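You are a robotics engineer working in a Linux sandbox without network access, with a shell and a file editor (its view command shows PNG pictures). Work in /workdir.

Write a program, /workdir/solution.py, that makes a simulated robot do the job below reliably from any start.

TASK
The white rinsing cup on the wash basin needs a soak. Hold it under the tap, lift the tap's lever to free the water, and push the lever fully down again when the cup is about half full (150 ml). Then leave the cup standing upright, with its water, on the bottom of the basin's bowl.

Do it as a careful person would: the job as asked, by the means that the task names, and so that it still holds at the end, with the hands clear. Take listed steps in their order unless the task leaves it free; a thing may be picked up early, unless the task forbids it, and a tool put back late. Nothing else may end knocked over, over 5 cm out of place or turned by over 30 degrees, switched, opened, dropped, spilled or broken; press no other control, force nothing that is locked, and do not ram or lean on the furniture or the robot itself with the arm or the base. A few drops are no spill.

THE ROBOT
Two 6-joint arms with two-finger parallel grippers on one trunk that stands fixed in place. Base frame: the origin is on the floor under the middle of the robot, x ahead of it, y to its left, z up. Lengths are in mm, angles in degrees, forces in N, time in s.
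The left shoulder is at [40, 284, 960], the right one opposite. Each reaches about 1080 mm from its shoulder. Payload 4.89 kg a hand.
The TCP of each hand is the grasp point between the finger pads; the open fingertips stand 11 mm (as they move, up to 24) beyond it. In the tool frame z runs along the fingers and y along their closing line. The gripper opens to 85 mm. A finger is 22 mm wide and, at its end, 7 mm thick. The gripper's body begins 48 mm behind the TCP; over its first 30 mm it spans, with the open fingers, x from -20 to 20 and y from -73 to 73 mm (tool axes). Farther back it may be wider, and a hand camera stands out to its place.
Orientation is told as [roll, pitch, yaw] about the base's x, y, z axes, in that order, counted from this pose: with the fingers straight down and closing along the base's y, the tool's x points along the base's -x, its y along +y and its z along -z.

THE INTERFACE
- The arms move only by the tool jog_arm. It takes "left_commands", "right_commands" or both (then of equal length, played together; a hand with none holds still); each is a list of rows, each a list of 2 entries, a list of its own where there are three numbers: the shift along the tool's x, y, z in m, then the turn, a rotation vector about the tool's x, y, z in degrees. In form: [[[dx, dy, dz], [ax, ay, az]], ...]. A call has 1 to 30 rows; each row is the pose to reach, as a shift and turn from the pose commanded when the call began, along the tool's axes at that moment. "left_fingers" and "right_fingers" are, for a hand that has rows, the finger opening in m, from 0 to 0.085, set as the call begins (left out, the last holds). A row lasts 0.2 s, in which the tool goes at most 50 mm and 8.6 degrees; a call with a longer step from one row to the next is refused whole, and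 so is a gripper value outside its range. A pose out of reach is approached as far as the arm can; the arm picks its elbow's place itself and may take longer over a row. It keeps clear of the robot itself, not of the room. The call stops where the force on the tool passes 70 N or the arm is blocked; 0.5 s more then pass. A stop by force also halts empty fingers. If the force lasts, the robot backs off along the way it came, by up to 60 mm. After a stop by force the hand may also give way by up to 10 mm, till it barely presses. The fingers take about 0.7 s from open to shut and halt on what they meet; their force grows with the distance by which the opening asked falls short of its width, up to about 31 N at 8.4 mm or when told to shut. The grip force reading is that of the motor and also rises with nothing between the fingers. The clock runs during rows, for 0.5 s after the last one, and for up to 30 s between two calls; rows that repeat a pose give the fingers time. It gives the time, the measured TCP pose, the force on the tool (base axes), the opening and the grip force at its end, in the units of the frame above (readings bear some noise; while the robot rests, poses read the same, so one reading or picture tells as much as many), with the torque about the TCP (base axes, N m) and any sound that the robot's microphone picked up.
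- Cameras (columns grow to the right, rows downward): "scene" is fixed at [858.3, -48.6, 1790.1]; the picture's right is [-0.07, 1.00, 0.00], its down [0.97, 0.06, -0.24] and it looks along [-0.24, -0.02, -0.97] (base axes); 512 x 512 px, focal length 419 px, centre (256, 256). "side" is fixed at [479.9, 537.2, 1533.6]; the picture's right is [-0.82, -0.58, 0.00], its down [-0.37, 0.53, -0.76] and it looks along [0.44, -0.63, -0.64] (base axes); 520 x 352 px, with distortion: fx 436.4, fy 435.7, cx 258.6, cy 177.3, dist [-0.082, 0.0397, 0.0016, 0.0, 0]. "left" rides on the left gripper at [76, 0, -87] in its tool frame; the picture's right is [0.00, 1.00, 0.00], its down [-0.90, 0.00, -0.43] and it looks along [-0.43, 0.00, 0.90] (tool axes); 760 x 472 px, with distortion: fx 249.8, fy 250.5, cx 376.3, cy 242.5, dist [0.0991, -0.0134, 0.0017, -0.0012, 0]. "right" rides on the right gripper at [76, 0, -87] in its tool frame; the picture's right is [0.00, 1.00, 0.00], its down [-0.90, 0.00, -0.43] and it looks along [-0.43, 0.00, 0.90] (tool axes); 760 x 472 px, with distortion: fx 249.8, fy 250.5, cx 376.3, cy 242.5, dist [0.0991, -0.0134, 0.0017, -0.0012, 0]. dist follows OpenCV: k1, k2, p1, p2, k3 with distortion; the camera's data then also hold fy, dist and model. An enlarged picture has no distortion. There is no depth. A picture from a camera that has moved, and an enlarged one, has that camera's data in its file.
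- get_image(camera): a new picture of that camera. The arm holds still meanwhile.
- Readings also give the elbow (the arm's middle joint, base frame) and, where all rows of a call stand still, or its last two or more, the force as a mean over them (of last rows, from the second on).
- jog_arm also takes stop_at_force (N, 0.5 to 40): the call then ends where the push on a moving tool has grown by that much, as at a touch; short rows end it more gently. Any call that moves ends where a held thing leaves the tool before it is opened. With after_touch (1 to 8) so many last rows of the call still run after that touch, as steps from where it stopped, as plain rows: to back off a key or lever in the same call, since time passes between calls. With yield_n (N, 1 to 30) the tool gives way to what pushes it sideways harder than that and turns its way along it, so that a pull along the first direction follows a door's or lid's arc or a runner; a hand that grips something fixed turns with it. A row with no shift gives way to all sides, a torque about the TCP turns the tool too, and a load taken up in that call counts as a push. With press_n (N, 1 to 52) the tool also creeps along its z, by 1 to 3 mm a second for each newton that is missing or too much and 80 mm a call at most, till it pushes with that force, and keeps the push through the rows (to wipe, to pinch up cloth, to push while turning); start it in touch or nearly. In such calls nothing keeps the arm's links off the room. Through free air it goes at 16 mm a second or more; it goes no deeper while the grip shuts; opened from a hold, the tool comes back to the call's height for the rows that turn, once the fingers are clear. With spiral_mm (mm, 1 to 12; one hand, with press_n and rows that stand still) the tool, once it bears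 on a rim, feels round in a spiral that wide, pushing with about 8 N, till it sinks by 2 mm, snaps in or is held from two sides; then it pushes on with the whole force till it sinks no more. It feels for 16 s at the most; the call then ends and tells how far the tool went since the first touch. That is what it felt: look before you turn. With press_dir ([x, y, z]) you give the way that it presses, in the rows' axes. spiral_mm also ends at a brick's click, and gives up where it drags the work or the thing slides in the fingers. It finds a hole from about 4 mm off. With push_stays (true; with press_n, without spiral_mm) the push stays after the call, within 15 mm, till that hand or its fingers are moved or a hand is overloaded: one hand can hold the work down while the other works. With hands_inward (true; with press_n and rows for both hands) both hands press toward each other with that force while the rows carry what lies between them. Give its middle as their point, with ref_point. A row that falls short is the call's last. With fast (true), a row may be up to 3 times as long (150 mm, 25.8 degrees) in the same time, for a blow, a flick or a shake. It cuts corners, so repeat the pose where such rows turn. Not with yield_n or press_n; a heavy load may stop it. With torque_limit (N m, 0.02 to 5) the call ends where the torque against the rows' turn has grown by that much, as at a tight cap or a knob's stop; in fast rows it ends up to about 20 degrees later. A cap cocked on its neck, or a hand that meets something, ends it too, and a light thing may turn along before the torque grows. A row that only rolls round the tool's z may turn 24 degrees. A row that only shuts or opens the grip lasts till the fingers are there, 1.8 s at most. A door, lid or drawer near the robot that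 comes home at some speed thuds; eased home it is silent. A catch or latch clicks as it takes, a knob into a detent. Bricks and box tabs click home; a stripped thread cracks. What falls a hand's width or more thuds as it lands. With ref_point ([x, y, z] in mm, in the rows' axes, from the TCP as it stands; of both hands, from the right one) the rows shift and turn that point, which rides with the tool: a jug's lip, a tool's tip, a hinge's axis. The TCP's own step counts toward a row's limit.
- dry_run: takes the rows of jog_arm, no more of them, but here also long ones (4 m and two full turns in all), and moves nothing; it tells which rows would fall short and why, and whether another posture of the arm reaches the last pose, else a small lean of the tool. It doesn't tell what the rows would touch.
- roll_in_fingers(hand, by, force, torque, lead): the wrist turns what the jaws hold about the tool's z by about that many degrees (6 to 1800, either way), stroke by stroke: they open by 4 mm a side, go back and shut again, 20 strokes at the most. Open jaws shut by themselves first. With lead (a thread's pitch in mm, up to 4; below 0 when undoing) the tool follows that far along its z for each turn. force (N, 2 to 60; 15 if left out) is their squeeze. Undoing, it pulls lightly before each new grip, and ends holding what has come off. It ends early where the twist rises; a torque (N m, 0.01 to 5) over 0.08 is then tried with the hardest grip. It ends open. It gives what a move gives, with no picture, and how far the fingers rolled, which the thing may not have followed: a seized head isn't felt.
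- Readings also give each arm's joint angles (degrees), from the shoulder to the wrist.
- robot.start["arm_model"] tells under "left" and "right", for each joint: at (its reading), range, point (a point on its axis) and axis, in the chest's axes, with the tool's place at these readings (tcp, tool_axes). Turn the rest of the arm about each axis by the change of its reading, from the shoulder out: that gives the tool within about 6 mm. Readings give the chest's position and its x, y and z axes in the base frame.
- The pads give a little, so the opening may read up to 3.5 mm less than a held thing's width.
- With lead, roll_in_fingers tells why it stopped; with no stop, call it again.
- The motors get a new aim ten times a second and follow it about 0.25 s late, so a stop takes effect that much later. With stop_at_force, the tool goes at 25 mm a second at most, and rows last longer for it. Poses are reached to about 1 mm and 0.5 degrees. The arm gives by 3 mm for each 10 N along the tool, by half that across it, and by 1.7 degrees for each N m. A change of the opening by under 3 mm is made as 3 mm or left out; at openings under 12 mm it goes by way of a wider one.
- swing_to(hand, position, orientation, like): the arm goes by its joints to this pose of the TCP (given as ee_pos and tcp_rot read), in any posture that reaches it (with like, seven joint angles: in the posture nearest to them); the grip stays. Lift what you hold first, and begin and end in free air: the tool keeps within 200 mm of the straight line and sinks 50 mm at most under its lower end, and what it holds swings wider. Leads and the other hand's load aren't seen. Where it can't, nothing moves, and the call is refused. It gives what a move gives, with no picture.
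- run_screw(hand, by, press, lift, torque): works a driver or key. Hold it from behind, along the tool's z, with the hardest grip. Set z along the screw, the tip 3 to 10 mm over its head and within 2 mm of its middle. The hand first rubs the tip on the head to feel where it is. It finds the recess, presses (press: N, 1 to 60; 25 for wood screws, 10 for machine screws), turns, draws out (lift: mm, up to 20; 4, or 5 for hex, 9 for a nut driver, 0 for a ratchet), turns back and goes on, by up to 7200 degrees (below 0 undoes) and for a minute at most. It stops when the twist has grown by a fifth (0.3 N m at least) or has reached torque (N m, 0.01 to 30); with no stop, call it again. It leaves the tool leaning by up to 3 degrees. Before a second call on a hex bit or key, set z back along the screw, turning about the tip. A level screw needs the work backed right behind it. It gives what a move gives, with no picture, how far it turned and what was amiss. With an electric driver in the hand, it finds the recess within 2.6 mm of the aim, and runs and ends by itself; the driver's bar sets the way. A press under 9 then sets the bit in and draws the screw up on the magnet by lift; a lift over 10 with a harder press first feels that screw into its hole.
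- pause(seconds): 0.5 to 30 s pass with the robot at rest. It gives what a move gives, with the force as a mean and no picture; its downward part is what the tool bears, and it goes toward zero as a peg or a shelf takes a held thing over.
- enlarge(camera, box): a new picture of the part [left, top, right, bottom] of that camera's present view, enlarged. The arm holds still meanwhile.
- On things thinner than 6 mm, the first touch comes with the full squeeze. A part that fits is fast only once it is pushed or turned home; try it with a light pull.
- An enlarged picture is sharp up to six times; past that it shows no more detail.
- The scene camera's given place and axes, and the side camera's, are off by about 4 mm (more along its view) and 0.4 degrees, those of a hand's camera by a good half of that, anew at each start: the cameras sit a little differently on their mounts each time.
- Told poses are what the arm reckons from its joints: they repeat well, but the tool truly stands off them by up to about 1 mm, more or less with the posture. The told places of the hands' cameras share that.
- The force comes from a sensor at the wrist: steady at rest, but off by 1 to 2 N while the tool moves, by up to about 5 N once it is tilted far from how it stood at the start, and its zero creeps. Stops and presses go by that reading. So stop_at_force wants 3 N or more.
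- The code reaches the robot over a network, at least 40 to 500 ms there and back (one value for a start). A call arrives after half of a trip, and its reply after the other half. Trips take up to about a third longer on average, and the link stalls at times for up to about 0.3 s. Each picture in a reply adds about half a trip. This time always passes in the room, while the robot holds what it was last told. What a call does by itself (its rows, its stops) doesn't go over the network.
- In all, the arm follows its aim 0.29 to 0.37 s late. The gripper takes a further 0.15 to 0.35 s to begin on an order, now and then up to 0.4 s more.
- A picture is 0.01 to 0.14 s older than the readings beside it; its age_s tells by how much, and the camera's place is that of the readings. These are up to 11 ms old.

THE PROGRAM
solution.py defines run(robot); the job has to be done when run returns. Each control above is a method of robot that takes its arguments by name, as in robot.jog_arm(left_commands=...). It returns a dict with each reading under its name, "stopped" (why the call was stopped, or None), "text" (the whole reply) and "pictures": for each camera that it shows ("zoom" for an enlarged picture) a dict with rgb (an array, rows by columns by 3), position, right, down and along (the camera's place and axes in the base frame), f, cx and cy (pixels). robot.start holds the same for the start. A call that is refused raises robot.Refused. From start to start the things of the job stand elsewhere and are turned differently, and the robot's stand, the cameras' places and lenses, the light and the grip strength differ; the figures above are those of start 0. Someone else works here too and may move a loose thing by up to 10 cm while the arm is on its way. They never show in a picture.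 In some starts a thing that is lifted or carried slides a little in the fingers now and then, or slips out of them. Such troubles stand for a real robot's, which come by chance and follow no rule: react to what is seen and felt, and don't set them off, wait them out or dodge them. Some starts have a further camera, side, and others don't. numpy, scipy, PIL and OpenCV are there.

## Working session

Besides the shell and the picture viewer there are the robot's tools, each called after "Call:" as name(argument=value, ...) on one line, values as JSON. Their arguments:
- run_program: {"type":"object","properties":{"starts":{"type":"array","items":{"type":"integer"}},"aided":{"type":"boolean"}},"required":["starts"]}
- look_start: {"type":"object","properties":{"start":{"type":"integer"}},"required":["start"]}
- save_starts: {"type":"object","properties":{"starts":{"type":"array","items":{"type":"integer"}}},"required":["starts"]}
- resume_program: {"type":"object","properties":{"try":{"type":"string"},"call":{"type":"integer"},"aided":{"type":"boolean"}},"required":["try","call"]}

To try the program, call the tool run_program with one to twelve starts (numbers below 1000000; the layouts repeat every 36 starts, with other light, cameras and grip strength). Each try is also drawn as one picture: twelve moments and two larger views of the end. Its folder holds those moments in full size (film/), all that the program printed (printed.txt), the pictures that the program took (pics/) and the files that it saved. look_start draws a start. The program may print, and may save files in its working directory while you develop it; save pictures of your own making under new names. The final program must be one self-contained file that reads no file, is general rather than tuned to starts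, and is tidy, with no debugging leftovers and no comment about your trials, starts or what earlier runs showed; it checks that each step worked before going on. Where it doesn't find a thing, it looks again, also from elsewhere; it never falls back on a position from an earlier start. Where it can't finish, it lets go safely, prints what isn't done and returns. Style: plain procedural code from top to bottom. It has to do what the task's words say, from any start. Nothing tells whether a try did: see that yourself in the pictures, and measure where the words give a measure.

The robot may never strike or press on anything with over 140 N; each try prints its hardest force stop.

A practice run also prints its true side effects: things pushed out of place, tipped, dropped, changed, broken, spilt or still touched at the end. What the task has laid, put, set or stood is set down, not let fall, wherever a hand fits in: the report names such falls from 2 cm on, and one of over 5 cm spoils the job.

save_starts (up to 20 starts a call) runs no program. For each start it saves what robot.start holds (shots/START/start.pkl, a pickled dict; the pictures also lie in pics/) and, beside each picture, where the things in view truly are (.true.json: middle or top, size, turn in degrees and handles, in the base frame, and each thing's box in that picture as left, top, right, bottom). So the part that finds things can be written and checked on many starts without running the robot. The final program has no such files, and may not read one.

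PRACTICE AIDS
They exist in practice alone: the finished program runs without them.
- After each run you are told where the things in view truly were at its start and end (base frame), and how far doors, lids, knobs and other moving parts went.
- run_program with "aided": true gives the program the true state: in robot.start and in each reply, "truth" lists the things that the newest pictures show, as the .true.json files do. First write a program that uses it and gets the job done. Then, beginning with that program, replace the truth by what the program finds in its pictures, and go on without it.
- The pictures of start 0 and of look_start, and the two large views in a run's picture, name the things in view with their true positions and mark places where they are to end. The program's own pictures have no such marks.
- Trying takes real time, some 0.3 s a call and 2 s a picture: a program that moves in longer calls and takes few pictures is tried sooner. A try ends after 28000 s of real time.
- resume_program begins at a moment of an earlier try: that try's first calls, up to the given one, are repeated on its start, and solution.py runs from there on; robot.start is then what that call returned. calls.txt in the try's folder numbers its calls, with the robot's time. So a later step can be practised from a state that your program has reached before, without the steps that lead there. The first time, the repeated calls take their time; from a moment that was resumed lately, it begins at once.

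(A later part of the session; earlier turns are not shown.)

View /workdir/v/ends.png

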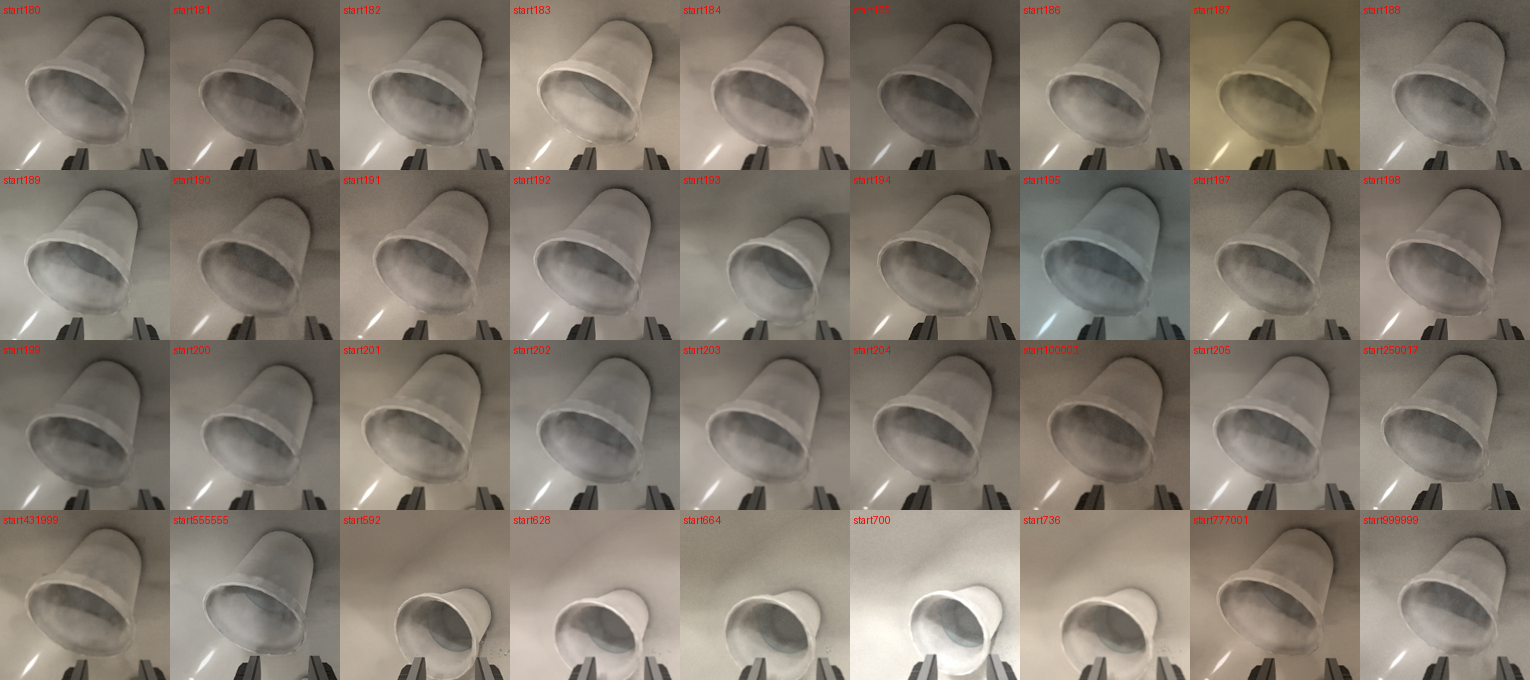

